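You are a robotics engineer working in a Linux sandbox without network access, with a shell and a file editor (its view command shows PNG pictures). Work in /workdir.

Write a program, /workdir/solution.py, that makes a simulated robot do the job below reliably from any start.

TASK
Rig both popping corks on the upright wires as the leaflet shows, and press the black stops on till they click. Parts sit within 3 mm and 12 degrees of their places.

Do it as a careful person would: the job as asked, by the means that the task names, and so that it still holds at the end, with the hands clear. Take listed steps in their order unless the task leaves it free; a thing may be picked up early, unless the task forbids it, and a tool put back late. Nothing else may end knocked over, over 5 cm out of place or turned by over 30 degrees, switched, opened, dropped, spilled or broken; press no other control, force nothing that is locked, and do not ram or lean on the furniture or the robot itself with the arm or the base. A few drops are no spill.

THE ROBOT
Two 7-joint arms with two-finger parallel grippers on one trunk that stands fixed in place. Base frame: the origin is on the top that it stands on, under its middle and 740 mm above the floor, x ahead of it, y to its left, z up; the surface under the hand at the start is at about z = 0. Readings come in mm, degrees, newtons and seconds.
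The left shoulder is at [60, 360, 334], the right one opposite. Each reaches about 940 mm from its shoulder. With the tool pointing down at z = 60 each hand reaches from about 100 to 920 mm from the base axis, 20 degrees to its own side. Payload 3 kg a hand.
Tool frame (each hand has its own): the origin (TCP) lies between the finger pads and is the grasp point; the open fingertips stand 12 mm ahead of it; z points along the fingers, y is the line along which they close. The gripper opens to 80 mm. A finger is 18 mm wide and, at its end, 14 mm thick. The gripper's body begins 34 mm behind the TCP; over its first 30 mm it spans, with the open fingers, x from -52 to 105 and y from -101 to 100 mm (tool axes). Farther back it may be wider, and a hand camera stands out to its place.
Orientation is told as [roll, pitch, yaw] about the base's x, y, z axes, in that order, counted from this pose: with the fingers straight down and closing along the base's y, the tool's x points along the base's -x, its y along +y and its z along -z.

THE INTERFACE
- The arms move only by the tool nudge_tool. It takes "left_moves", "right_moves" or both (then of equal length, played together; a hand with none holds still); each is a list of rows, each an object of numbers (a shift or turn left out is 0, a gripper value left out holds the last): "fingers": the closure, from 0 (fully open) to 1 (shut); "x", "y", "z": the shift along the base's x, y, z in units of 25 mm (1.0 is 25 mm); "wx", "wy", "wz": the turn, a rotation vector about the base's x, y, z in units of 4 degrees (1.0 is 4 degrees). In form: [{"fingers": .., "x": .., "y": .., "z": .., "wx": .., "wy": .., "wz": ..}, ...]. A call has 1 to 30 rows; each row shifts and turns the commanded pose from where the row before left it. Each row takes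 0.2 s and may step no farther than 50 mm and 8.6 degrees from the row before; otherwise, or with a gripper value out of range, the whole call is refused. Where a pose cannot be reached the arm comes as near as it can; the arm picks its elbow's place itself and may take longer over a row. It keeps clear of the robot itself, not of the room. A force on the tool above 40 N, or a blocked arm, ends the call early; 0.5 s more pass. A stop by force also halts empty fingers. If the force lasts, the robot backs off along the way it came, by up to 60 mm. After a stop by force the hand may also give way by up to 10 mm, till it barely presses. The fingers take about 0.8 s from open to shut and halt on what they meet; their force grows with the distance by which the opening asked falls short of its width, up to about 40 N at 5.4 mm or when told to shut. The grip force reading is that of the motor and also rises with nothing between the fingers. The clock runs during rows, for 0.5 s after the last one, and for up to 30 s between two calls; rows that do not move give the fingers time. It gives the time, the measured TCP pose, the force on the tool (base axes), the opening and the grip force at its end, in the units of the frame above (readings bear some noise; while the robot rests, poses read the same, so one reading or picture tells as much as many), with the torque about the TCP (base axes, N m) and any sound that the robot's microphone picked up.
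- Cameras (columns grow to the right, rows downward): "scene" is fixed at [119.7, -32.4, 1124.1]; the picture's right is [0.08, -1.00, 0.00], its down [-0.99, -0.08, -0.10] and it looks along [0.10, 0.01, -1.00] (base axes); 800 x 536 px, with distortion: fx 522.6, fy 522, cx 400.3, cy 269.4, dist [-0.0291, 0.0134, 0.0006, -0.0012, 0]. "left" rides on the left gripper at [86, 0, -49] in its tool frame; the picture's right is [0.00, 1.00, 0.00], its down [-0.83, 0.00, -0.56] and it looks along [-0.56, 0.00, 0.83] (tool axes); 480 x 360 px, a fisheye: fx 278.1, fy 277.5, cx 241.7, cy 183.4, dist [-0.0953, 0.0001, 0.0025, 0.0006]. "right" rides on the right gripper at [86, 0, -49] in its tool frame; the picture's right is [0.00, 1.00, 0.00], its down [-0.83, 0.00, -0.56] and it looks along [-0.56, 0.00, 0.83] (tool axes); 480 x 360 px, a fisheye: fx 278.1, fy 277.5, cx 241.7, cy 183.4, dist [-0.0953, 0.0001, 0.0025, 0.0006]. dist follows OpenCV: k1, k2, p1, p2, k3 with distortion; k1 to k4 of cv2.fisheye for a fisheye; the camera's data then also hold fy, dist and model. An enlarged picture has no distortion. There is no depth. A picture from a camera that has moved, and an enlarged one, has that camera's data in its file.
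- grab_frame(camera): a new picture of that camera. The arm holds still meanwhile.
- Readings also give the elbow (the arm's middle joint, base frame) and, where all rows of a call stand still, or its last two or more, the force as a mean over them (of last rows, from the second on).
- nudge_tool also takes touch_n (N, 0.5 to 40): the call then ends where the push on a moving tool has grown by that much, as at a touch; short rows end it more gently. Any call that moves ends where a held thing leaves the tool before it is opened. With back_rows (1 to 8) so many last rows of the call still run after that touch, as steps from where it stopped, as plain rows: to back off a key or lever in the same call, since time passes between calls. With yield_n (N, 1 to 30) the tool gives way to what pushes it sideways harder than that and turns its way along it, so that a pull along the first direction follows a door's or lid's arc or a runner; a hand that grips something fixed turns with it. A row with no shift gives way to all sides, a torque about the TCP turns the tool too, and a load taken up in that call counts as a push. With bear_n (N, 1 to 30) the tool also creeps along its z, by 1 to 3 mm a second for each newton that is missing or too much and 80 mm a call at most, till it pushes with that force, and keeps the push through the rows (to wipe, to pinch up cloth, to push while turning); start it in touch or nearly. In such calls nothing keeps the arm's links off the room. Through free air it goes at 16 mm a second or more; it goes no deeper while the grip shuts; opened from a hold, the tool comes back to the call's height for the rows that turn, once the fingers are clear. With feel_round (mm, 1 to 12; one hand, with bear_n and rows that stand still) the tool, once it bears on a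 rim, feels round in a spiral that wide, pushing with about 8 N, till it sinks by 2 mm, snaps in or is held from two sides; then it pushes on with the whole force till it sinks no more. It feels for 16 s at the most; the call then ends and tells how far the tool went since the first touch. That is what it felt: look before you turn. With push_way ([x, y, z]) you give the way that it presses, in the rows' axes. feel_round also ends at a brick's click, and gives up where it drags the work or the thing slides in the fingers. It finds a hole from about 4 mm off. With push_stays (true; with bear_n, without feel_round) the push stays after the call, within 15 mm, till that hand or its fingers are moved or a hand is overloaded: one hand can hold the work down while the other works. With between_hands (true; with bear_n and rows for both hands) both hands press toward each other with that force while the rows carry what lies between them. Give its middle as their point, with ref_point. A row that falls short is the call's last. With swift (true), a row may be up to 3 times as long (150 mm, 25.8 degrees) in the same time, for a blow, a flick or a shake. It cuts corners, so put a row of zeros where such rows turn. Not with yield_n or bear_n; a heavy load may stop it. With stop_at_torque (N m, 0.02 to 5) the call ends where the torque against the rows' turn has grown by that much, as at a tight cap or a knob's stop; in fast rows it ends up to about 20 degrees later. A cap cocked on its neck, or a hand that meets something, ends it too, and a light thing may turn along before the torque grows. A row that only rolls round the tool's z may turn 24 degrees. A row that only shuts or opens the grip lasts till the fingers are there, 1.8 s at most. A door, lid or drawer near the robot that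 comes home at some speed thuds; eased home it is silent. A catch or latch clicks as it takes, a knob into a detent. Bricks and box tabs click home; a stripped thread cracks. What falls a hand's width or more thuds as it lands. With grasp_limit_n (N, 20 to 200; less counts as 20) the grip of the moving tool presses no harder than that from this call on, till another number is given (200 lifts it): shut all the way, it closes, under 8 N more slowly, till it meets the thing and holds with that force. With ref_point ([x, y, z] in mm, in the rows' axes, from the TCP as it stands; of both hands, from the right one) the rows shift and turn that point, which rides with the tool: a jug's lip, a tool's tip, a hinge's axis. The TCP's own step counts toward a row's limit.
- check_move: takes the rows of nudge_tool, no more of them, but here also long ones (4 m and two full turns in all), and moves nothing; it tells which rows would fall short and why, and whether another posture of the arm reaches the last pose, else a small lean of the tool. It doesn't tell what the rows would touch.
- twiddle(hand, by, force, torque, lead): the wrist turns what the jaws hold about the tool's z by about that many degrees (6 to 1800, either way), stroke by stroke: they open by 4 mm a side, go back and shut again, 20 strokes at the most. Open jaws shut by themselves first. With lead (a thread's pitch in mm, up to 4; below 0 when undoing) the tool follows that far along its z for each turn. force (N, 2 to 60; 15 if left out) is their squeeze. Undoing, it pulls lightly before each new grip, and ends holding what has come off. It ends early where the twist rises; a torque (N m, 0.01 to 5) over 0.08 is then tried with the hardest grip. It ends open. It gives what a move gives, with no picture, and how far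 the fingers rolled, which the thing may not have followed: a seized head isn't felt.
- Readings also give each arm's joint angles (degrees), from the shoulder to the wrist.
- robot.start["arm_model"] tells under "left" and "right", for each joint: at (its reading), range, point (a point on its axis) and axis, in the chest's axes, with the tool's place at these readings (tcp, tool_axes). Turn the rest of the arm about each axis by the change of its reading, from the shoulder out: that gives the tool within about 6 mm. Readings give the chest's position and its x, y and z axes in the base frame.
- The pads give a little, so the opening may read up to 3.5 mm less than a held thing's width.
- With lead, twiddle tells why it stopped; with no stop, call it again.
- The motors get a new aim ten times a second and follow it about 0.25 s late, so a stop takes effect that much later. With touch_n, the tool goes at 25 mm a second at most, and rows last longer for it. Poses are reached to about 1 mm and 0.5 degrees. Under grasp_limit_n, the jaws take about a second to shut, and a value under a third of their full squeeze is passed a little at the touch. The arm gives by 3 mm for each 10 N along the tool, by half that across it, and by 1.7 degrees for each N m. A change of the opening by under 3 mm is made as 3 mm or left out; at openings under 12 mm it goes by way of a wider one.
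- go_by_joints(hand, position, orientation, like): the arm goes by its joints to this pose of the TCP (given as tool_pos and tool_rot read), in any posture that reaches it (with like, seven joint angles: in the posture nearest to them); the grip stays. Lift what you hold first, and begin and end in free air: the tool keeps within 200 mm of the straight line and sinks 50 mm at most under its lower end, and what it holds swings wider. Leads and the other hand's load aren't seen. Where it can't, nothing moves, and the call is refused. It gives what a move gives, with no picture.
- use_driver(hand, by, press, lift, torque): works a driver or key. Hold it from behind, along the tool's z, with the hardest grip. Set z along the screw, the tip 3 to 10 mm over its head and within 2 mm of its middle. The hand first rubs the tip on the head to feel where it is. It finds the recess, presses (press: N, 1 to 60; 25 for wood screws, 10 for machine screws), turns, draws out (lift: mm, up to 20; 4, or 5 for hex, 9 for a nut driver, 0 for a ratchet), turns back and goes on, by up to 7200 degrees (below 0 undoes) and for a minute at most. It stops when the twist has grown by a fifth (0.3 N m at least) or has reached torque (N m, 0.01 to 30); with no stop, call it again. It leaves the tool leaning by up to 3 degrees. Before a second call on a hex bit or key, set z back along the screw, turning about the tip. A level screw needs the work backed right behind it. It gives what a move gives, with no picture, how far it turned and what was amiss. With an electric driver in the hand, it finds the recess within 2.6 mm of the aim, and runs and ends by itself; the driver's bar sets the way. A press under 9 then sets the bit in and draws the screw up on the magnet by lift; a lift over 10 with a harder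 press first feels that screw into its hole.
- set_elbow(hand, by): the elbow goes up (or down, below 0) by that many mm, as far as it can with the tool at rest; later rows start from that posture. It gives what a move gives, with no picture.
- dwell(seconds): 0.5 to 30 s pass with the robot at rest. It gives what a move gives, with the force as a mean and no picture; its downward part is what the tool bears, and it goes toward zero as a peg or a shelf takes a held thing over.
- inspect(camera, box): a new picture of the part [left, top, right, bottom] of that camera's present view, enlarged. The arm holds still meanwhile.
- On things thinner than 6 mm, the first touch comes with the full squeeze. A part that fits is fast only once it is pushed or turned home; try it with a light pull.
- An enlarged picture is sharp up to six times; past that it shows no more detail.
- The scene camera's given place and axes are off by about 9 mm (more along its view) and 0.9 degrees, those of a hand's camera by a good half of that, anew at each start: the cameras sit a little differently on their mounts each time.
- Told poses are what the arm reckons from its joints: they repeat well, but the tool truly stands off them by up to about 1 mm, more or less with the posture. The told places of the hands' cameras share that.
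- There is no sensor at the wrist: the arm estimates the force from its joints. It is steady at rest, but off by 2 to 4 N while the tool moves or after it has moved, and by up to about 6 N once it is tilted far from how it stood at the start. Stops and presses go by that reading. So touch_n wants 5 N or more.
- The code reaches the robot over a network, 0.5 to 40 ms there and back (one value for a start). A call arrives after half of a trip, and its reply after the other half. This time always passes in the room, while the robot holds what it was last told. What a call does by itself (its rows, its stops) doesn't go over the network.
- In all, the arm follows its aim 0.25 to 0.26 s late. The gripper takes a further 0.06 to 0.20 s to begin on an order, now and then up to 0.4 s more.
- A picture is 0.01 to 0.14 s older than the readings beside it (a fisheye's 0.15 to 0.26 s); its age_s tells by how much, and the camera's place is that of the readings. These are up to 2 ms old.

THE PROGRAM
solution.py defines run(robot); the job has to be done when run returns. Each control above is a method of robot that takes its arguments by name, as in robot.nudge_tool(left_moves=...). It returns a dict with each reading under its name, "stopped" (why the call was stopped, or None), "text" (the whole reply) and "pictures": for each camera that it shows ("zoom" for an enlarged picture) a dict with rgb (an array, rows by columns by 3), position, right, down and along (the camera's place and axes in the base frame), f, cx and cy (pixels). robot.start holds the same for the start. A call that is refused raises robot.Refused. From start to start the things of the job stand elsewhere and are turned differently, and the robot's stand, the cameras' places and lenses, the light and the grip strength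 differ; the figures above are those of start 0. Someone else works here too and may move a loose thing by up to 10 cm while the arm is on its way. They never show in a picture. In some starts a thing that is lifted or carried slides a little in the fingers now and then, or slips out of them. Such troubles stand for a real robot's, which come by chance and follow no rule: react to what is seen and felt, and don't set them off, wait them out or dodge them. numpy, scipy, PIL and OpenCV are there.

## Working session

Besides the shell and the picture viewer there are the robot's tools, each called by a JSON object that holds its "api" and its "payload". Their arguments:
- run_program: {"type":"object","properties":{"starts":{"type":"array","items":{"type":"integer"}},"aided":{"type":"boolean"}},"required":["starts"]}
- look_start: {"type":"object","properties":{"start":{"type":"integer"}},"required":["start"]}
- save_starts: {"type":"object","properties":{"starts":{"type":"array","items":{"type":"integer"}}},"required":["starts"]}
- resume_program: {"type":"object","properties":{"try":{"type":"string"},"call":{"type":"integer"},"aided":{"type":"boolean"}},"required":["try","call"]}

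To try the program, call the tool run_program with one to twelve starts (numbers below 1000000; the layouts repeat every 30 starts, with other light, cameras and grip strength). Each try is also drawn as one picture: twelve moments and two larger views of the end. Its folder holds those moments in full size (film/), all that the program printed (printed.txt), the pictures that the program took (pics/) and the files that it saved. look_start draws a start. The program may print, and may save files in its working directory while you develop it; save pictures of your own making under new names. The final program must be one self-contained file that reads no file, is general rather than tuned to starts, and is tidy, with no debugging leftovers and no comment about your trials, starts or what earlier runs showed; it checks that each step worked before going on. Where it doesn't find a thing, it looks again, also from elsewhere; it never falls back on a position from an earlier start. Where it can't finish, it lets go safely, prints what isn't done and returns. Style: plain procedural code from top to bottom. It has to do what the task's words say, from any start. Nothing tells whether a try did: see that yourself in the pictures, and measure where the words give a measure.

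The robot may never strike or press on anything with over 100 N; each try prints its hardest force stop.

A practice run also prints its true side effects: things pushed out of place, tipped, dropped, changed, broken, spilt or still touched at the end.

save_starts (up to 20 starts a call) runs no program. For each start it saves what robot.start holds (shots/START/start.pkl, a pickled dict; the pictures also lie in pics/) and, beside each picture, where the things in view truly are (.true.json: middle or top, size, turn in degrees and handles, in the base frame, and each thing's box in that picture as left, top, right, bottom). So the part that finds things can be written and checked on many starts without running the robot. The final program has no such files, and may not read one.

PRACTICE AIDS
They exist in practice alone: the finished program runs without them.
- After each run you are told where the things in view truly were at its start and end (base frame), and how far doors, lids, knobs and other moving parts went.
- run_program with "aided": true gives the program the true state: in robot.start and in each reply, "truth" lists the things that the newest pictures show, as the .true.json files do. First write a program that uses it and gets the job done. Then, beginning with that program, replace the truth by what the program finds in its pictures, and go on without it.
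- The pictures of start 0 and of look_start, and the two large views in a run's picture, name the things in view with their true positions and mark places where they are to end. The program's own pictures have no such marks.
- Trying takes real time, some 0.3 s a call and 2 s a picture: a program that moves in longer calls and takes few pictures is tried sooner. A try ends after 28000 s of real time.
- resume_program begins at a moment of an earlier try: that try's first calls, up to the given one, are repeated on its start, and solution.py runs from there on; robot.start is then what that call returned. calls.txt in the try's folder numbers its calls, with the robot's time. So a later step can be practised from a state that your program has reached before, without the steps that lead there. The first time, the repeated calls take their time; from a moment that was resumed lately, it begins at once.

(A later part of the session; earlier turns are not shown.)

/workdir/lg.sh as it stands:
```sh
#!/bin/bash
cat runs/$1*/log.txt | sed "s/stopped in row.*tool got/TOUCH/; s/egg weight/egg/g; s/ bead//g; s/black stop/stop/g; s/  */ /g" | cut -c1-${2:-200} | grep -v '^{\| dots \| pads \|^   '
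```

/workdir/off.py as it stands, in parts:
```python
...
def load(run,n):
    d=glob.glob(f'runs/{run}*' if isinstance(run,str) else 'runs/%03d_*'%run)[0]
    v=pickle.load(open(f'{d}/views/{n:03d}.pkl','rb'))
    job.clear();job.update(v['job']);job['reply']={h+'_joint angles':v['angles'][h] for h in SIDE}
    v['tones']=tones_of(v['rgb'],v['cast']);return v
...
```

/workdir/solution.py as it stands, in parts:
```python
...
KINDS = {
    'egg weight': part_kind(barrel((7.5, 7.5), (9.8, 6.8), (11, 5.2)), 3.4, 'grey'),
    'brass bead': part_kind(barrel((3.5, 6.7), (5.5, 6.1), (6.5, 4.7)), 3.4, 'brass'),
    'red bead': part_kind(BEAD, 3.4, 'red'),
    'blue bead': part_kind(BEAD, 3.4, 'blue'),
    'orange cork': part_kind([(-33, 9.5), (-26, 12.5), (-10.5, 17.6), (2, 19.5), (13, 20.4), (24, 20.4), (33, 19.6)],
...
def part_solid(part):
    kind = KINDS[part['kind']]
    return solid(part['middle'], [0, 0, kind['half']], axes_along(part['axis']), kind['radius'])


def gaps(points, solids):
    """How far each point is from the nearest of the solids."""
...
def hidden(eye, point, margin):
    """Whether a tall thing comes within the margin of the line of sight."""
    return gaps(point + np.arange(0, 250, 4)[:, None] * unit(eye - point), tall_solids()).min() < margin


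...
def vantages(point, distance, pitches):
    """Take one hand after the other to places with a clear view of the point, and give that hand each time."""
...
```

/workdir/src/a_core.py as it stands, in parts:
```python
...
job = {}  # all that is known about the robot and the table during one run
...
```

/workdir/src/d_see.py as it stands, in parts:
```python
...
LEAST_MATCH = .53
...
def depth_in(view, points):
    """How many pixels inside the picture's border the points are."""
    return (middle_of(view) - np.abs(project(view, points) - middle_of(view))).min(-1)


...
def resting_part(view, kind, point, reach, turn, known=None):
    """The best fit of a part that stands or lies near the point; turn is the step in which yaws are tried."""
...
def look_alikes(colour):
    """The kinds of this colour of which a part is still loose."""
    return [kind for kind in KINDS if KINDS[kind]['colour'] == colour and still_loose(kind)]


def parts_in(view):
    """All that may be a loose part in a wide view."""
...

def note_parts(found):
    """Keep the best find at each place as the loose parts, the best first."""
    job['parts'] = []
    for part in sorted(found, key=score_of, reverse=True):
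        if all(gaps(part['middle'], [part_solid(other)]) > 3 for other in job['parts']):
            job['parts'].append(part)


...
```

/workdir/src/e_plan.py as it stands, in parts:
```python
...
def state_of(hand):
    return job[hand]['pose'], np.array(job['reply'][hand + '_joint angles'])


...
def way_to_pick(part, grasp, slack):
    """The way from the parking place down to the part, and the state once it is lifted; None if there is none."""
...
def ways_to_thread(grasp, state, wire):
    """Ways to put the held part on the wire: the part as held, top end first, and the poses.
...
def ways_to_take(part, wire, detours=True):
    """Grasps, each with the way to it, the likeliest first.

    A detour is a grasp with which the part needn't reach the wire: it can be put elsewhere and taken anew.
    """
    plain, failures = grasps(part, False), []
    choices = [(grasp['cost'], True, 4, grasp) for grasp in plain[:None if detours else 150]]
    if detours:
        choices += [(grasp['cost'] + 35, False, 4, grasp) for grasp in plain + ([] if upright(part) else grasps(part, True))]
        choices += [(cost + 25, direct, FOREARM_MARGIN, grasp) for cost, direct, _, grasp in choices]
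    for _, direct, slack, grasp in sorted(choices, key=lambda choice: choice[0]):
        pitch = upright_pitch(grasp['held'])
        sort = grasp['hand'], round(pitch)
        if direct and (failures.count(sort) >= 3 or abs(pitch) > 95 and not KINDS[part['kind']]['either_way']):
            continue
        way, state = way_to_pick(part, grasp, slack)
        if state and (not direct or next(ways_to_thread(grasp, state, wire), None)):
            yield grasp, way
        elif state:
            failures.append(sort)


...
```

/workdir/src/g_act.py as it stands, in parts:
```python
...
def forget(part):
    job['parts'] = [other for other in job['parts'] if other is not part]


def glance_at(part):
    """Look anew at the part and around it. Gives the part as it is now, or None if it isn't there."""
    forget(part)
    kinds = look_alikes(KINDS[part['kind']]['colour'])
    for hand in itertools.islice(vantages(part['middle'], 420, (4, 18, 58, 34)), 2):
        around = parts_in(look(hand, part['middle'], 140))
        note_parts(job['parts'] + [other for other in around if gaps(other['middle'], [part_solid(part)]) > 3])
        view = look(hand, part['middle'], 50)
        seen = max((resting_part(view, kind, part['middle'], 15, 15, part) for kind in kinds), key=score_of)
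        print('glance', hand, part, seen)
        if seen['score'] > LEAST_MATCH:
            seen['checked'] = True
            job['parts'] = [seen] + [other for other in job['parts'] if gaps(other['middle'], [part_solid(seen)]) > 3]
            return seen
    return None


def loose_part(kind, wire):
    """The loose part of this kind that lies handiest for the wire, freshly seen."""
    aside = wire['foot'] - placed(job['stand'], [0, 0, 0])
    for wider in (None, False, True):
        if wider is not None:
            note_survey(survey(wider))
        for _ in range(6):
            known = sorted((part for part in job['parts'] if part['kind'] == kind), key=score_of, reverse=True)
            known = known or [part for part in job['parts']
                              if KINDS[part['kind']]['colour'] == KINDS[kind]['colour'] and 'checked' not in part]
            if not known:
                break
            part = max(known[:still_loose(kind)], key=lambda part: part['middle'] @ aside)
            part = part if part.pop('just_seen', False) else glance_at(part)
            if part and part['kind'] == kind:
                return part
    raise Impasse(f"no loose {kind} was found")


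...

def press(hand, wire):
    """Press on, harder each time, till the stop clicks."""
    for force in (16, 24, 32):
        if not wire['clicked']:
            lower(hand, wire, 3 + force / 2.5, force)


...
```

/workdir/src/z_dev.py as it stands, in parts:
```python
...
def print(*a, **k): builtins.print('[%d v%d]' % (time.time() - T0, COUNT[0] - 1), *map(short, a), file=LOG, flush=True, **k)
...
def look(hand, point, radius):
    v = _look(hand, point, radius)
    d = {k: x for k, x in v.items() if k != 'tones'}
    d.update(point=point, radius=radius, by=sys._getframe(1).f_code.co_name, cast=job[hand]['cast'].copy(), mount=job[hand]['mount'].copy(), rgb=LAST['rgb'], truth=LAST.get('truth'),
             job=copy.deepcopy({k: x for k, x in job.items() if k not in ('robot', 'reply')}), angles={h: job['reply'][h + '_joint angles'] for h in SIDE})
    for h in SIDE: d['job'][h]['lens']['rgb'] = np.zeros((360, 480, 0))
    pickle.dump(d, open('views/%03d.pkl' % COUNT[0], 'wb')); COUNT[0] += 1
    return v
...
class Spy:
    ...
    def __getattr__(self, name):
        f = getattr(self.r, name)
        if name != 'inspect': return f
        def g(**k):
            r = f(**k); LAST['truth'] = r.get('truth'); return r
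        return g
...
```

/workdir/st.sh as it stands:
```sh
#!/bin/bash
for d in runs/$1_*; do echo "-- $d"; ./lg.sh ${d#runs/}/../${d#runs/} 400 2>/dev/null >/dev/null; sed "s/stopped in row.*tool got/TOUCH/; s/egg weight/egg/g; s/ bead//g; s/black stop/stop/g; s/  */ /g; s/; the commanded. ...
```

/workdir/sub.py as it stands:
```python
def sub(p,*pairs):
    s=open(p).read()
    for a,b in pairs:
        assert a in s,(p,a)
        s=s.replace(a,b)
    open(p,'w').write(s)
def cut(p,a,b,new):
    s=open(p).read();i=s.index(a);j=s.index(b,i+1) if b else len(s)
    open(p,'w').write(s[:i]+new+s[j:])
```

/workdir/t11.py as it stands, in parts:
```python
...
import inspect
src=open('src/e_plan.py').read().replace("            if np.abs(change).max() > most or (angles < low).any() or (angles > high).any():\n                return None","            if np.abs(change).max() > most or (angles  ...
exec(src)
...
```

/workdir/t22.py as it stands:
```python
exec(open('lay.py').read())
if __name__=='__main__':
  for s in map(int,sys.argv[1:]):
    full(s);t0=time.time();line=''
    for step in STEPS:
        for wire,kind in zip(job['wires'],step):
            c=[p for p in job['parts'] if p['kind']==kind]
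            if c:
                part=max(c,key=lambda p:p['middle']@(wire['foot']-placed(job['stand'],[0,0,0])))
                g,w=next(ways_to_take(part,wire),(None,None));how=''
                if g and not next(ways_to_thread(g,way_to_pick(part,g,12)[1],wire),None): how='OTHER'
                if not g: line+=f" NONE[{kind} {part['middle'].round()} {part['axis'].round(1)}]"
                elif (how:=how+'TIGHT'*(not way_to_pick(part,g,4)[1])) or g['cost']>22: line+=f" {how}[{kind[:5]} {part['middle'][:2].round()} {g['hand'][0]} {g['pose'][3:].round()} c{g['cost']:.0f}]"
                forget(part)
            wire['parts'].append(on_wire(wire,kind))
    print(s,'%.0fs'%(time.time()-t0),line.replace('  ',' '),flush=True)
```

View /workdir/v/x.png

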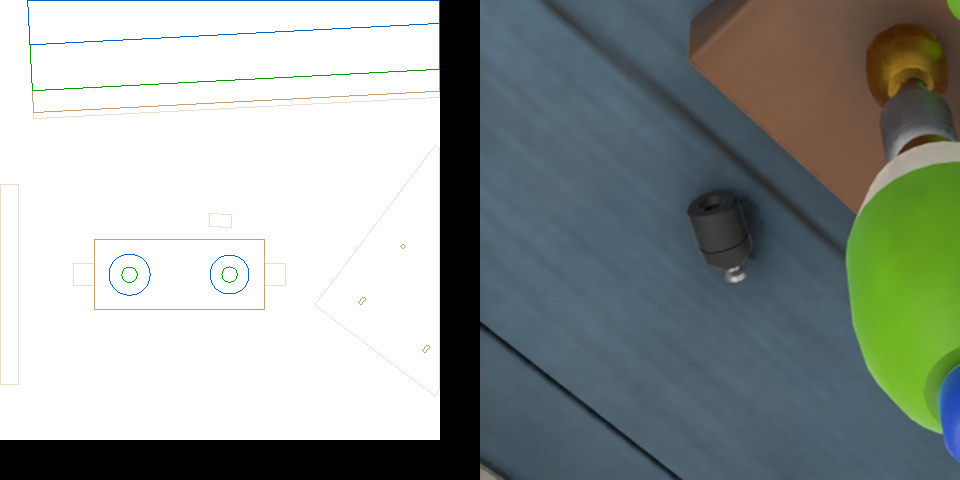

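```bash
cd /workdir && grep "lower\|approach\|grip " runs/021_start7/log.txt | tr -s ' ' | cut -c1-110 | tail -16; grep -h "lower" runs/02[1]*/log.txt runs/019*/log.txt | awk '/ 18[0-9]\.| 17[0-9]\./' | grep -B2 snap | tr -s ' ' | cut -d' ' -f4- | cut -c1-70 | grep -v "17[0-9].*None" | paste - - - | head -20
```

```text
[479 v92] lower [ -0.56 0.1 172.91] False (0.00 -0.60 1.00) None
[504 v96] approach [ 0.13 -0.03 0.25] None
[505 v96] grip 12.50 (-0.70 -0.90 1.80)
[531 v100] lower [ -1.09 0.25 172.26] False (0.40 -1.70 2.10) None
[556 v104] approach [0.45 0.46 0.09] None
[557 v104] grip 12.20 (0.80 -0.40 1.60)
[586 v108] lower [ -0.2 -0.53 182.64] False (-3.30 -0.70 4.60) None
[587 v108] lower [ -0.24 -0.65 182.28] True (-3.50 -0.70 5.20) None
[589 v108] lower [ -0.51 -0.96 174.16] False (-4.70 2.20 24.30) None
[593 v108] lower [ -1.1 -0.75 166.92] True (-3.50 0.40 5.60) None
[608 v109] lower None True (0.80 0.40 5.00) None
[609 v109] lower None True (0.80 -0.20 3.30) snap
[663 v112] approach [-0.41 0.11 -0.45] None
[664 v112] grip 12.20 (0.70 -3.40 2.40)
[697 v116] lower [ -1.19 -0.21 182.73] False (-1.50 -2.20 7.80) None
[699 v116] lower [ -0.86 -0.61 181.2 ] True (-0.80 -2.40 2.90) snap
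[ 1.11 0.21 182.77] False (-5.50 1.40 6.90) None	[ 0.81 0.23 181.16] True (-5.60 2.20 3.40) snap	[ 0.05 0.29 182.69] False (-2.00 3.60 2.80) None
[ 0.26 0.28 181.08] True (-2.60 2.00 -0.10) snap	--	[ 0.49 0.02 183.22] False (-1.00 2.60 4.50) None
[ 0.17 0.11 182.14] True (-0.90 1.30 1.80) snap	[ 1.11 0.88 182.68] False (-0.60 0.90 1.50) None	[ 0.98 0.47 181.3 ] True (-1.10 -1.90 -3.30) snap
--	[ 0.36 0.25 182.48] False (1.50 0.30 2.00) None	[ 0.66 0.12 181.01] True (2.50 0.90 -0.90) snap
[ 1.02 0.18 183.66] False (0.80 -0.60 8.80) None	[ 1.08 0.48 182.59] True (-0.30 0.20 3.10) snap	--
[ 0.76 0.13 182.94] False (2.00 2.10 4.10) None	[ -0.05 0.21 181.06] True (2.40 1.00 -1.90) snap	[ -0.75 0.61 182.51] False (1.80 1.40 1.50) None
[ -0.45 0.81 181.31] True (3.40 1.10 -5.70) snap	--	[ -1.19 -0.21 182.73] False (-1.50 -2.20 7.80) None
[ -0.86 -0.61 181.2 ] True (-0.80 -2.40 2.90) snap	--	[ 0.91 -1.15 189.9 ] True (-3.10 -0.40 2.50) None
[ 0.29 -0.34 182.57] False (-1.00 0.30 3.70) None	[ -0.3 -0.42 181.44] True (-1.20 0.50 0.50) snap	[ -0.2 0.24 181.85] False (-1.60 -1.50 -0.90) None
[ -0.33 0.04 180.18] True (-1.60 -1.70 -4.60) snap	--	[ -0.87 -1.34 182.2 ] False (0.00 -3.10 0.30) None
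[ -0.39 -1.77 180.34] True (-0.10 -1.40 0.50) snap	[ -0.91 -0.74 182.95] False (0.80 -4.40 3.10) None	[ -0.83 -1. 181.34] True (2.10 -1.60 -1.10) snap
--	[ 0.26 -0.92 182.71] False (0.50 2.60 2.70) None	[ 0.06 -0.96 181.69] True (0.20 1.40 0.50) None
[ -1.27 -1.28 174.19] False (-3.00 4.70 20.00) snap	[ -0.37 -0.14 182.85] False (2.10 1.90 2.10) None	[ -0.4 0.07 181.27] True (3.40 2.80 -5.90) snap
```

```bash
cd /workdir && ./lg.sh 021_start18 170 | sed -n '/===== stop/,$p' | grep "grasp\|set down\|hover\|way " | head -12; ./lg.sh 021_start8 170 | sed -n '/===== green/,/===== red/p' | grep "grasp\|set down\|hover\|way \|held"
```

```text
[588 v103] grasp {right [163.75 33.21 14.9 262.41 -12. ] -2 12.90 24.19 {stop [2.73 0. 8.05] [ 0.98 0. -0.21] 0.75 True} [0.03 0.21 0.98] 14.60} 170.00
[597 v104] hover {stop [164.81 33.07 6.46] [0.13 0.99 0. ] 0.76}
[616 v106] set down [160. 120. 15.43 135. -12. ] 250.00
[650 v108] grasp {left [157.96 124.96 15.71 -45.39 21. ] 0 12.90 24.19 {stop [-6.12 -0. 7.57] [-0.93 0. -0.36] 0.78 True} [ 0.25 -0.26 0.93] 6.30} 110.00
[655 v109] hover {stop [160.29 123.25 6.44] [ 0.7 -0.71 0. ] 0.74}
[670 v111] set down [160. 120. 16.44 -45. 21. ] 110.00
[694 v113] grasp {right [161.35 116.85 14.9 134.84 -12. ] -2 12.90 24.19 {stop [ 2.74 -0. 8.06] [ 0.98 0. -0.21] 0.77 True} [ 0.15 -0.15 0.98] 14.18} 170.00
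[701 v114] hover {stop [163. 116.05 6.41] [ 0.71 -0.7 0. ] 0.73}
[709 v115] way 180.00 77.20 330.00
[791 v121] grasp {right [ 213.53 -271.33 26.21 0.22 40. ] 2 12.90 24.19 {stop [-2.45 -0. 10.7 ] [ 0.77 -0. 0.64] 0.79 True} [0.64 0. 0.77] 11.47} 110.00
[795 v122] hover {stop [ 208.97 -271.94 16.43] [-1. -0.02 -0. ] 0.82}
[830 v124] set down [ 400. -320. 16.67 0. 40. ] 110.00
[371 v73] grasp {left [ 442.29 72.81 17.24 -100.15 -12. ] 0 38.60 52.46 {green cork [ 1.79 -0. -0.88] [-0.9 0. 0.44] 1.09 True} [0.04 0.2 0.98] 0.22} 110.00
[376 v74] hover {green cork [441.03 73.83 19.48] [-0.19 -0.96 -0.2 ] 0.59}
[383 v75] held [ 1.63 -0.63 -66.32] still (1.27 [ 1.55 -0.97 -65.99]) slid (1.28 [ 1.57 -0.93 -65.9 ]) 
[385 v76] held [ 1.55 -0.97 -65.99] still (1.28 [ 1.56 -1.03 -66.02]) slid (1.28 [ 1.55 -0.95 -65.94]) 
[418 v76] set down [ 240. -120. 20.72 -45. -12. ] 250.00
[448 v78] grasp {right [ 235.5 -117.6 17.98 -45.14 21. ] 0 38.60 52.46 {green cork [1.88 0. 0.68] [-0.94 -0. -0.34] 1.26 True} [ 0.25 -0.25 0.93] 6.37} 250.00
[452 v79] hover {green cork [ 234.61 -116.43 17.56] [ 0.71 -0.71 -0.03] 1.09}
[460 v80] held [ 2.08 0.63 -109.19] still (0.87 [ 2.27 0.53 -109.93]) slid (1.18 [ 3.19 0.02 -110.07]) SLID
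[463 v81] held [ 3.19 0.02 -110.07] still (1.18 [ 3.21 -0.02 -110.06]) slid (1.18 [ 3.33 -0.08 -110. ]) 
[489 v81] set down [ 240. -120. 18.65 0. 21. ] 110.00
[519 v83] grasp {right [ 237.91 -118.99 18.4 -1.03 21. ] 0 38.60 52.46 {green cork [ 1.89 -0. 0.65] [-0.95 0. -0.33] 1.16 True} [ 0.36 -0.01 0.93] 4.88} 110.00
[523 v84] hover {green cork [ 236.45 -119.07 17.6 ] [ 1. -0. -0.03] 1.09}
[531 v85] held [ 2.45 0.72 -109.04] still (1.02 [ 2.61 0.55 -109.81]) slid (1.19 [ 3.23 0.14 -110.05]) 
[533 v85] way 150.00 -70.19 330.00
[549 v88] held [ 2.61 0.55 -109.81] still (0.83 [ 2.74 0.4 -110.2 ]) slid (0.96 [ 3.27 0.1 -110.21]) 
```

```bash
cd /workdir && cat > t41.py <<'EOF'
exec(open('lay.py').read());exec(open('t34.py').read().split("if __name__")[0].split('\n',1)[1])
for run,n,w in (('021_start8',80,1),('021_start18',110,0),('021_start18',105,0),('021_start8',75,1)):
    v=load(run,n);g=job['grasp'];h=g['hand'];wire=job['wires'][w]
    print(run,n,h,job[h]['pose'],v['angles'][h])
    st=way_to_pick({'kind':'x'},g,12)[1];print(' predicted',st and st[1].round())
    for name,s in (('actual',state_of(h)),('predicted',st)):
        if s: print(' ',name,[(round(way[-1][3]),round(way[-1][4]),way[0][2]) for e,way in ways_to_thread(g,s,wire)])
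print(job['left']['model']['range'].tolist())
EOF
OMP_NUM_THREADS=1 python t41.py; awk '$2>=430 && $2<=520' runs/021_start8/calls.txt | awk '{printf "%s ",substr($4,1,3)}'
```

```text
021_start8 80 right [ 251.18 -133.09   73.51  -45.12   21.  ] [35.9, 0.5, 13.9, 167.1, 64.3, 23.4, 32.6]
 predicted [ 23.   0.  26. 167.  64.  23.  33.]
  actual []
  predicted []
021_start18 110 left [173.28 110.08  71.72 -45.32  21.  ] [31.4, 1.7, 31.9, 164.5, 9.7, 34.6, 8.9]
 predicted [ 32.   1.  31. 165.  10.  35.   9.]
  actual [(-135, -69, np.float64(330.0))]
  predicted [(-135, -69, np.float64(330.0))]
021_start18 105 right [166.33  44.44  73.59 262.62 -12.  ] [99.5, 15.4, -21.9, 144.3, 8.5, 33.5, -192.4]
 predicted [ 103.   16.  -26.  144.   10.   34. -194.]
  actual [(180, 78, np.float64(330.0))]
  predicted [(180, 78, np.float64(330.0))]
021_start8 75 left [ 442.84   84.19   77.76 -101.42  -12.  ] [35.1, 17.0, 2.1, 143.3, 35.3, 17.3, -97.9]
 predicted [ 28.  16.   8. 144.  30.  17. -94.]
  actual []
  predicted []
[[-164.0, 164.0], [-99.0, 99.0], [-164.0, 164.0], [6.0, 174.0], [-164.0, 164.0], [-33.0, 179.0], [-209.0, 119.0]]
che nud nud nud nud nud che nud nud che nud nud ins ins che nud che nud ins nud nud nud nud nud nud ins ins che nud nud nud nud che nud che nud nud ins ins che nud 
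```

```bash
cd /workdir && python - <<'EOF'
from sub import *
E='src/e_plan.py';G='src/g_act.py';D='src/d_see.py'
sub(E,("if state and (not direct or next(ways_to_thread(grasp, state, wire), None)):","if state and (not direct or len(list(itertools.islice(ways_to_thread(grasp, state, wire), 2))) == 2):"),
("for grasp in plain[:None if detours else 150]]","for grasp in plain if detours or grasp['cost'] < 20]"),
("    A detour is a grasp with which the part needn't reach the wire: it can be put elsewhere and taken anew.\n",
 "    A direct grasp has two ways on to the wire, so that one is to spare. With any other, the part may have\n    to make a detour: it is put elsewhere and taken anew.\n"))
sub(D,('''        if all(gaps(part['middle'], [part_solid(other)]) > 3 for other in job['parts']):
''','''        if all(apart(part, other) for other in job['parts']):
'''),('''def note_parts(found):''','''def apart(part, other):
    """Whether two finds can be two parts."""
    return gaps(part['middle'], [part_solid(other)]) > min(KINDS[part['kind']]['radius'], 8) - 1


def note_parts(found):'''))
cut(G,"def glance_at","def loose_part",'''def confirmed(view, part):
    """Whether the close view bears out an earlier find, or can't tell."""
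    if depth_in(view, part['middle']) < 60 or hidden(view['camera'][0], part['middle'], 3):
        return True
    return resting_part(view, part['kind'], part['middle'], 4, 20)['score'] > LEAST_MATCH


def glance_at(part):
    """Look anew at the part and around it. Gives the part as it is now, or None if it isn't there."""
    forget(part)
    kinds = look_alikes(KINDS[part['kind']]['colour'])
    for hand in itertools.islice(vantages(part['middle'], 420, (4, 18, 58, 34)), 2):
        note_parts(job['parts'] + [other for other in parts_in(look(hand, part['middle'], 140)) if apart(other, part)])
        view = look(hand, part['middle'], 50)
        seen = max((resting_part(view, kind, part['middle'], 15, 15, part) for kind in kinds), key=score_of)
        print('glance', hand, part, seen)
        if seen['score'] > LEAST_MATCH:
            seen['checked'] = True
            job['parts'] = [seen] + [other for other in job['parts'] if apart(other, seen) and confirmed(view, other)]
            return seen
    return None


''')
sub(G,('''def press(hand, wire):
    """Press on, harder each time, till the stop clicks."""
    for force in (16, 24, 32):''','''def press(hand, wire, forces):
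    """Press on with one force after the other, till the stop clicks."""
    for force in forces:'''),("            press(hand, wire)\n            go","            press(hand, wire, (16, 24, 32))\n            go"),
("        press(hand, wire)\n    let_go","        press(hand, wire, (16, 22))\n    let_go"))
sub('src/z_dev.py',("""        if name != 'inspect': return f
""","""        if name == 'check_move':
            def c(**k):
                r = f(**k)
                if 'would fall short' in r['text'] and sys._getframe(2).f_code.co_name != 'survey': print('REFUSED', sys._getframe(2).f_code.co_name, len(list(k.values())[0]), r['text'][:230].replace('\\n', ' '))
                return r
            return c
        if name == 'nudge_tool':
            def n(**k):
                r = f(**k)
                if r['stopped'] and 'as much as was asked' not in r['stopped']: print('STOPPED', sys._getframe(2).f_code.co_name, sys._getframe(3).f_code.co_name, r['stopped'][:110], r['left_tool_pos' if 'left_moves' in k else 'right_tool_pos'])
                return r
            return n
        if name != 'inspect': return f
"""))
sub('st.sh',("|SLID|","|SLID|STOPPED|"))
EOF
cat src/*.py > solution.py; export OMP_NUM_THREADS=1; (python t22.py 0 1 3 8 & python t22.py 9 13 14 26; wait) | sort -n
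```

```text
0 31s 
1 28s 
3 30s  OTHER[black [459. -30.] r [212. -25.] c6]
8 37s  [green [441. 76.] r [202. -12.] c40] OTHER[black [ 458. -100.] r [-35. 21.] c19]
9 41s  [green [189. 192.] r [235. 21.] c23] [black [ 395. -152.] r [136.  0.] c34]
13 24s  [black [424. -79.] r [71. 0.] c31]
14 38s  [black [ 306. -117.] l [-126.  30.] c33]
26 32s  OTHER[black [468. -36.] l [-133. -25.] c6]
```

{"api": "run_program", "payload": {"starts": [8,5,9,10,11,12,13,14], "aided": true}}

```text
start 8: the program ran to its end; ended at 858 s after 545 calls; force stops 0; side effects: none; picture: runs/022_start8/film.png
truly, at the start (base frame, mm): egg weight middle [150.0, 141.0, 11.0], turned -34.0 degrees; brass bead middle [236.0, -189.0, 7.0], turned -13.0 degrees; orange popping cork middle [337.0, -82.0, 33.0], turned -9.0 degrees; red bead middle [199.0, -6.0, 7.0], turned -170.0 degrees; egg weight middle [517.0, 67.0, 11.0], turned -160.0 degrees; brass bead middle [281.0, 13.0, 7.0], turned -92.0 degrees; green popping cork middle [441.0, 76.0, 20.0], turned 22.0 degrees; blue bead middle [431.0, 297.0, 7.0], turned 113.0 degrees; line stop middle [458.0, -100.0, 7.0], turned 61.0 degrees; line stop middle [394.0, -408.0, 17.0], turned -76.0 degrees; cork leaflet middle [653.0, -123.0, 133.0], turned -87.0 degrees; cork peg board middle [380.0, 175.0, 9.0], turned -90.0 degrees; bead peg board middle [395.0, -315.0, 9.0], turned -127.0 degrees
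truly, at the end (base frame, mm): egg weight middle [389.0, -10.0, 61.0], turned 9.0 degrees; brass bead middle [390.0, -110.0, 79.0], turned -8.0 degrees; orange popping cork middle [390.0, -9.0, 118.0], turned 27.0 degrees; red bead middle [391.0, -10.0, 158.0], turned -178.0 degrees; egg weight middle [390.0, -110.0, 61.0], turned -141.0 degrees; brass bead middle [390.0, -10.0, 79.0], turned -82.0 degrees; green popping cork middle [389.0, -110.0, 118.0], turned -162.0 degrees; blue bead middle [390.0, -110.0, 158.0], turned 117.0 degrees; line stop middle [390.0, -10.0, 193.0], turned 19.0 degrees; line stop middle [390.0, -110.0, 193.0], turned -83.0 degrees; bead peg board middle [395.0, -315.0, 9.0], turned -127.0 degrees

start 5: the program ran to its end; ended at 701 s after 480 calls; force stops 0; side effects: none; picture: runs/022_start5/film.png
truly, at the start (base frame, mm): egg weight middle [429.0, 231.0, 21.0], turned 24.0 degrees; brass bead middle [472.0, -134.0, 7.0], turned -55.0 degrees; orange popping cork middle [504.0, 34.0, 33.0], turned 73.0 degrees; red bead middle [495.0, -348.0, 7.0], turned -11.0 degrees; egg weight middle [331.0, -81.0, 11.0], turned -136.0 degrees; brass bead middle [234.0, 206.0, 6.0], turned -74.0 degrees; green popping cork middle [168.0, 10.0, 33.0], turned 90.0 degrees; blue bead middle [505.0, 181.0, 7.0], turned -19.0 degrees; line stop middle [269.0, -341.0, 7.0], turned 20.0 degrees; line stop middle [513.0, -208.0, 7.0], turned 109.0 degrees; cork leaflet middle [679.0, -51.0, 133.0], turned -85.0 degrees; bead peg board middle [380.0, -245.0, 9.0], turned -90.0 degrees
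truly, at the end (base frame, mm): egg weight middle [390.0, 40.0, 61.0], turned 35.0 degrees; brass bead middle [389.0, -60.0, 79.0], turned -9.0 degrees; orange popping cork middle [390.0, 40.0, 118.0], turned 76.0 degrees; red bead middle [390.0, 40.0, 158.0], turned -11.0 degrees; egg weight middle [390.0, -60.0, 61.0], turned -143.0 degrees; brass bead middle [390.0, 40.0, 79.0], turned -53.0 degrees; green popping cork middle [390.0, -61.0, 118.0], turned 94.0 degrees; blue bead middle [390.0, -60.0, 158.0], turned -7.0 degrees; line stop middle [390.0, -60.0, 193.0], turned -72.0 degrees; line stop middle [390.0, 40.0, 193.0], turned -10.0 degrees; cork peg board middle [341.0, 259.0, 9.0], turned -76.0 degrees; bead peg board middle [380.0, -245.0, 9.0], turned -90.0 degrees

start 9: the program ran to its end; ended at 706 s after 487 calls; force stops 0; side effects: none; picture: runs/022_start9/film.png
truly, at the start (base frame, mm): egg weight middle [172.0, 20.0, 11.0], turned 19.0 degrees; brass bead middle [304.0, -31.0, 7.0], turned 77.0 degrees; orange popping cork middle [295.0, -217.0, 43.0], turned 134.0 degrees; red bead middle [503.0, 32.0, 7.0], turned -110.0 degrees; egg weight middle [467.0, 162.0, 11.0], turned -94.0 degrees; brass bead middle [223.0, 62.0, 7.0], turned -134.0 degrees; green popping cork middle [189.0, 192.0, 18.0], turned -125.0 degrees; blue bead middle [306.0, 125.0, 7.0], turned -24.0 degrees; line stop middle [395.0, -152.0, 17.0], turned -32.0 degrees; line stop middle [478.0, 88.0, 7.0], turned -15.0 degrees; cork leaflet middle [655.0, -34.0, 133.0], turned -92.0 degrees; cork peg board middle [343.0, 314.0, 9.0], turned -97.0 degrees; bead peg board middle [381.0, -205.0, 9.0], turned -102.0 degrees
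truly, at the end (base frame, mm): egg weight middle [390.0, -10.0, 61.0], turned 24.0 degrees; brass bead middle [390.0, -9.0, 79.0], turned 73.0 degrees; orange popping cork middle [391.0, 90.0, 118.0], turned 128.0 degrees; red bead middle [390.0, 90.0, 158.0], turned -105.0 degrees; egg weight middle [389.0, 90.0, 61.0], turned -85.0 degrees; brass bead middle [389.0, 90.0, 79.0], turned -139.0 degrees; green popping cork middle [390.0, -10.0, 118.0], turned 144.0 degrees; blue bead middle [390.0, -10.0, 158.0], turned -10.0 degrees; line stop middle [390.0, -10.0, 193.0], turned -84.0 degrees; line stop middle [390.0, 90.0, 193.0], turned 100.0 degrees; cork peg board middle [343.0, 314.0, 9.0], turned -97.0 degrees

start 10: the program ran to its end; ended at 765 s after 523 calls; force stops 0; side effects: none; picture: runs/022_start10/film.png
truly, at the start (base frame, mm): egg weight middle [392.0, -12.0, 11.0], turned 36.0 degrees; brass bead middle [239.0, 16.0, 7.0], turned 51.0 degrees; orange popping cork middle [405.0, -188.0, 33.0], turned -176.0 degrees; red bead middle [424.0, -296.0, 7.0], turned -136.0 degrees; brass bead middle [495.0, 170.0, 7.0], turned -117.0 degrees; green popping cork middle [361.0, 92.0, 33.0], turned -177.0 degrees; line stop middle [433.0, -83.0, 7.0], turned 157.0 degrees; line stop middle [213.0, -35.0, 7.0], turned 36.0 degrees; cork leaflet middle [572.0, -84.0, 133.0], turned -91.0 degrees; bead peg board middle [280.0, -245.0, 9.0], turned -90.0 degrees
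truly, at the end (base frame, mm): egg weight middle [290.0, -60.0, 61.0], turned 77.0 degrees; brass bead middle [290.0, -60.0, 79.0], turned 85.0 degrees; orange popping cork middle [291.0, 40.0, 118.0], turned 180.0 degrees; red bead middle [290.0, 39.0, 158.0], turned -142.0 degrees; egg weight middle [290.0, 40.0, 61.0], turned 177.0 degrees; brass bead middle [290.0, 40.0, 79.0], turned 155.0 degrees; green popping cork middle [289.0, -60.0, 118.0], turned 91.0 degrees; blue bead middle [290.0, -60.0, 158.0], turned -173.0 degrees; line stop middle [290.0, -60.0, 193.0], turned -60.0 degrees; line stop middle [290.0, 40.0, 193.0], turned 52.0 degrees

start 11: the program ran to its end; ended at 757 s after 516 calls; force stops 0; side effects: none; picture: runs/022_start11/film.png
truly, at the start (base frame, mm): egg weight middle [381.0, 214.0, 21.0], turned -115.0 degrees; brass bead middle [274.0, -114.0, 7.0], turned -129.0 degrees; orange popping cork middle [392.0, -214.0, 43.0], turned 96.0 degrees; red bead middle [267.0, -155.0, 17.0], turned -113.0 degrees; egg weight middle [220.0, -24.0, 11.0], turned -115.0 degrees; brass bead middle [272.0, 195.0, 17.0], turned -144.0 degrees; green popping cork middle [316.0, 424.0, 33.0], turned 101.0 degrees; blue bead middle [383.0, 270.0, 17.0], turned -97.0 degrees; line stop middle [493.0, -89.0, 7.0], turned -142.0 degrees; line stop middle [403.0, 55.0, 7.0], turned 93.0 degrees; cork leaflet middle [635.0, 19.0, 133.0], turned -91.0 degrees; cork peg board middle [292.0, 225.0, 9.0], turned -52.0 degrees
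truly, at the end (base frame, mm): egg weight middle [340.0, 89.0, 61.0], turned -111.0 degrees; brass bead middle [340.0, -10.0, 79.0], turned -139.0 degrees; orange popping cork middle [339.0, 90.0, 118.0], turned 36.0 degrees; red bead middle [340.0, 90.0, 158.0], turned -118.0 degrees; egg weight middle [340.0, -11.0, 61.0], turned -176.0 degrees; brass bead middle [340.0, 90.0, 79.0], turned -126.0 degrees; green popping cork middle [340.0, -9.0, 118.0], turned 105.0 degrees; blue bead middle [340.0, -10.0, 158.0], turned -85.0 degrees; line stop middle [340.0, -10.0, 193.0], turned 15.0 degrees; line stop middle [340.0, 90.0, 193.0], turned 19.0 degrees

start 12: the program ran to its end; ended at 718 s after 489 calls; force stops 0; side effects: none; picture: runs/022_start12/film.png
truly, at the start (base frame, mm): egg weight middle [512.0, 159.0, 11.0], turned -78.0 degrees; brass bead middle [378.0, -257.0, 7.0], turned -171.0 degrees; orange popping cork middle [291.0, -9.0, 33.0], turned -171.0 degrees; red bead middle [265.0, 145.0, 7.0], turned 87.0 degrees; egg weight middle [307.0, 149.0, 11.0], turned -120.0 degrees; brass bead middle [318.0, 78.0, 7.0], turned -111.0 degrees; green popping cork middle [496.0, 54.0, 33.0], turned 27.0 degrees; blue bead middle [256.0, 229.0, 7.0], turned -67.0 degrees; line stop middle [312.0, 191.0, 7.0], turned 109.0 degrees; line stop middle [125.0, -209.0, 7.0], turned 77.0 degrees; cork leaflet middle [682.0, 142.0, 133.0], turned -88.0 degrees; cork peg board middle [380.0, 325.0, 9.0], turned -90.0 degrees
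truly, at the end (base frame, mm): egg weight middle [390.0, 140.0, 61.0], turned -98.0 degrees; brass bead middle [391.0, 40.0, 79.0], turned -163.0 degrees; orange popping cork middle [389.0, 140.0, 118.0], turned -123.0 degrees; red bead middle [391.0, 140.0, 158.0], turned 72.0 degrees; egg weight middle [390.0, 40.0, 61.0], turned -25.0 degrees; brass bead middle [390.0, 140.0, 79.0], turned 9.0 degrees; green popping cork middle [390.0, 41.0, 118.0], turned 26.0 degrees; blue bead middle [390.0, 40.0, 158.0], turned -62.0 degrees; line stop middle [390.0, 140.0, 193.0], turned -59.0 degrees; line stop middle [390.0, 40.0, 193.0], turned -15.0 degrees; cork peg board middle [380.0, 325.0, 9.0], turned -90.0 degrees

start 13: the program ran to its end; ended at 698 s after 489 calls; force stops 0; side effects: none; picture: runs/022_start13/film.png
truly, at the start (base frame, mm): egg weight middle [448.0, 289.0, 7.0], turned 117.0 degrees; brass bead middle [228.0, 22.0, 7.0], turned -77.0 degrees; orange popping cork middle [242.0, -43.0, 33.0], turned -77.0 degrees; red bead middle [235.0, -320.0, 7.0], turned -90.0 degrees; egg weight middle [292.0, 276.0, 21.0], turned 72.0 degrees; brass bead middle [267.0, 14.0, 7.0], turned -171.0 degrees; green popping cork middle [350.0, 184.0, 33.0], turned 102.0 degrees; blue bead middle [454.0, 39.0, 7.0], turned 27.0 degrees; line stop middle [424.0, -79.0, 7.0], turned 59.0 degrees; line stop middle [457.0, -26.0, 7.0], turned -68.0 degrees; cork leaflet middle [638.0, -42.0, 133.0], turned -90.0 degrees; cork peg board middle [317.0, 274.0, 9.0], turned -63.0 degrees
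truly, at the end (base frame, mm): egg weight middle [390.0, 90.0, 61.0], turned -172.0 degrees; brass bead middle [390.0, 90.0, 79.0], turned -127.0 degrees; orange popping cork middle [390.0, 91.0, 118.0], turned -83.0 degrees; red bead middle [390.0, 89.0, 158.0], turned -98.0 degrees; egg weight middle [390.0, -10.0, 61.0], turned 76.0 degrees; brass bead middle [390.0, -9.0, 79.0], turned 108.0 degrees; green popping cork middle [389.0, -10.0, 118.0], turned 53.0 degrees; blue bead middle [390.0, -10.0, 158.0], turned 13.0 degrees; line stop middle [390.0, -10.0, 193.0], turned -107.0 degrees; line stop middle [390.0, 90.0, 193.0], turned 29.0 degrees; cork peg board middle [317.0, 274.0, 9.0], turned -63.0 degrees

start 14: the program ran to its end; ended at 250 s after 306 calls; force stops 0; side effects: none; picture: runs/022_start14/film.png
truly, at the start (base frame, mm): egg weight middle [474.0, -91.0, 11.0], turned -4.0 degrees; brass bead middle [226.0, -121.0, 7.0], turned 129.0 degrees; orange popping cork middle [338.0, -383.0, 43.0], turned -32.0 degrees; red bead middle [207.0, -179.0, 7.0], turned -81.0 degrees; egg weight middle [258.0, 185.0, 11.0], turned 172.0 degrees; brass bead middle [522.0, -188.0, 7.0], turned -154.0 degrees; green popping cork middle [433.0, 130.0, 43.0], turned 145.0 degrees; blue bead middle [149.0, 33.0, 7.0], turned -109.0 degrees; line stop middle [217.0, -278.0, 7.0], turned 59.0 degrees; line stop middle [306.0, -117.0, 7.0], turned -114.0 degrees; bead peg board middle [416.0, -374.0, 9.0], turned -104.0 degrees; cork leaflet middle [653.0, -124.0, 133.0], turned -90.0 degrees
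truly, at the end (base frame, mm): egg weight middle [474.0, -91.0, 11.0], turned -4.0 degrees; brass bead middle [226.0, -121.0, 7.0], turned 129.0 degrees; orange popping cork middle [338.0, -383.0, 43.0], turned -32.0 degrees; red bead middle [207.0, -179.0, 7.0], turned -81.0 degrees; egg weight middle [258.0, 185.0, 11.0], turned 172.0 degrees; brass bead middle [522.0, -188.0, 7.0], turned -154.0 degrees; green popping cork middle [433.0, 130.0, 43.0], turned 145.0 degrees; blue bead middle [149.0, 33.0, 7.0], turned -109.0 degrees; line stop middle [217.0, -278.0, 7.0], turned 59.0 degrees; line stop middle [306.0, -117.0, 7.0], turned -114.0 degrees; bead peg board middle [416.0, -374.0, 9.0], turned -104.0 degrees
```

```bash
cd /workdir; ls runs | tail -20; cut -c1-220 runs/022_start14/log.txt | head -80; wc -l src/*.py
```

```text
018_start6
019_start1
019_start2
019_start4
019_start6
020_start0
021_start18
021_start2
021_start21
021_start22
021_start7
021_start8
022_start10
022_start11
022_start12
022_start13
022_start14
022_start5
022_start8
022_start9
[7 v1] pads left 0.71 [-3.01 -4.21  5.  ]
[11 v3] pads right 0.79 [-5.26  2.36 -2.44]
[50 v22] stand? 1.01 [ 389.16 -110.37   -0.5 ]
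[51 v23] dots right 1.01 [ 388.32 -109.95   -0.59]
[53 v24] dots right 1.01 [ 390.86 -110.52   -0.48]
[56 v25] dots right 1.01 [ 390.61 -110.36   -0.56]
[57 v26] dots right 1.01 [ 390.93 -111.07   -0.52]
[57 v26] turn right [   0.18   -0.16   -0.54  390.27 -109.41    0.03] 0.20
[63 v27] dots left 1.01 [ 392.66 -108.03   -0.58]
[65 v28] dots left 1.01 [ 389.66 -107.76   -0.64]
[67 v28] Looking around: the left arm was stopped on its way (None).
[72 v30] pads left 0.70 [-3.03 -4.2   4.96]
[76 v32] pads right 0.76 [-5.25  2.35 -2.44]
[137 v65] stand? 1.01 [ 390.39 -109.54    0.01]
[138 v66] dots right 1.01 [ 390.51 -109.02   -0.05]
[140 v67] dots right 1.01 [ 390.08 -110.18    0.08]
[143 v68] dots right 1.01 [ 390.11 -109.21   -0.01]
[144 v69] dots right 1.01 [ 390.37 -110.07    0.04]
[144 v69] turn right [   0.14   -0.15   -0.45  390.3  -109.69   -0.08] 0.32
[149 v70] dots left 1.01 [ 392.6  -108.23   -0.62]
[151 v71] dots left 1.01 [ 389.81 -107.57   -0.6 ]
[153 v71] Looking around: the left arm was stopped on its way (None).
[160 v73] pads left 0.73 [-2.99 -4.21  4.98]
[163 v75] pads right 0.76 [-5.27  2.35 -2.43]
[196 v94] stand? 1.01 [ 390.16 -109.64   -0.08]
[198 v95] dots right 1.01 [ 390.25 -109.16   -0.13]
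[199 v96] dots right 1.01 [ 390.76 -109.83   -0.  ]
[202 v97] dots right 1.01 [ 390.23 -109.37   -0.13]
[203 v98] dots right 1.01 [ 390.26 -110.19   -0.02]
[203 v98] turn right [   0.22   -0.15   -0.53  390.47 -109.68    0.03] 0.24
[208 v99] dots left 1.01 [ 390.25 -106.6    -0.62]
[210 v100] dots left 1.01 [ 389.55 -107.33   -0.64]
[212 v100] Looking around: the left arm was stopped on its way (None).
[212 v100] Giving up: the things on the table couldn't be made out.
[214 v100] The wire by the orange dot still lacks: egg weight, brass bead, orange cork, red bead, black stop.
[214 v100] The wire by the green dot still lacks: egg weight, brass bead, green cork, blue bead, black stop.
[214 v100] END 249.70
  209 src/a_core.py
  107 src/b_fit.py
  148 src/c_things.py
  189 src/d_see.py
  281 src/e_plan.py
  205 src/f_setup.py
  327 src/g_act.py
   50 src/z_dev.py
 1516 total
```

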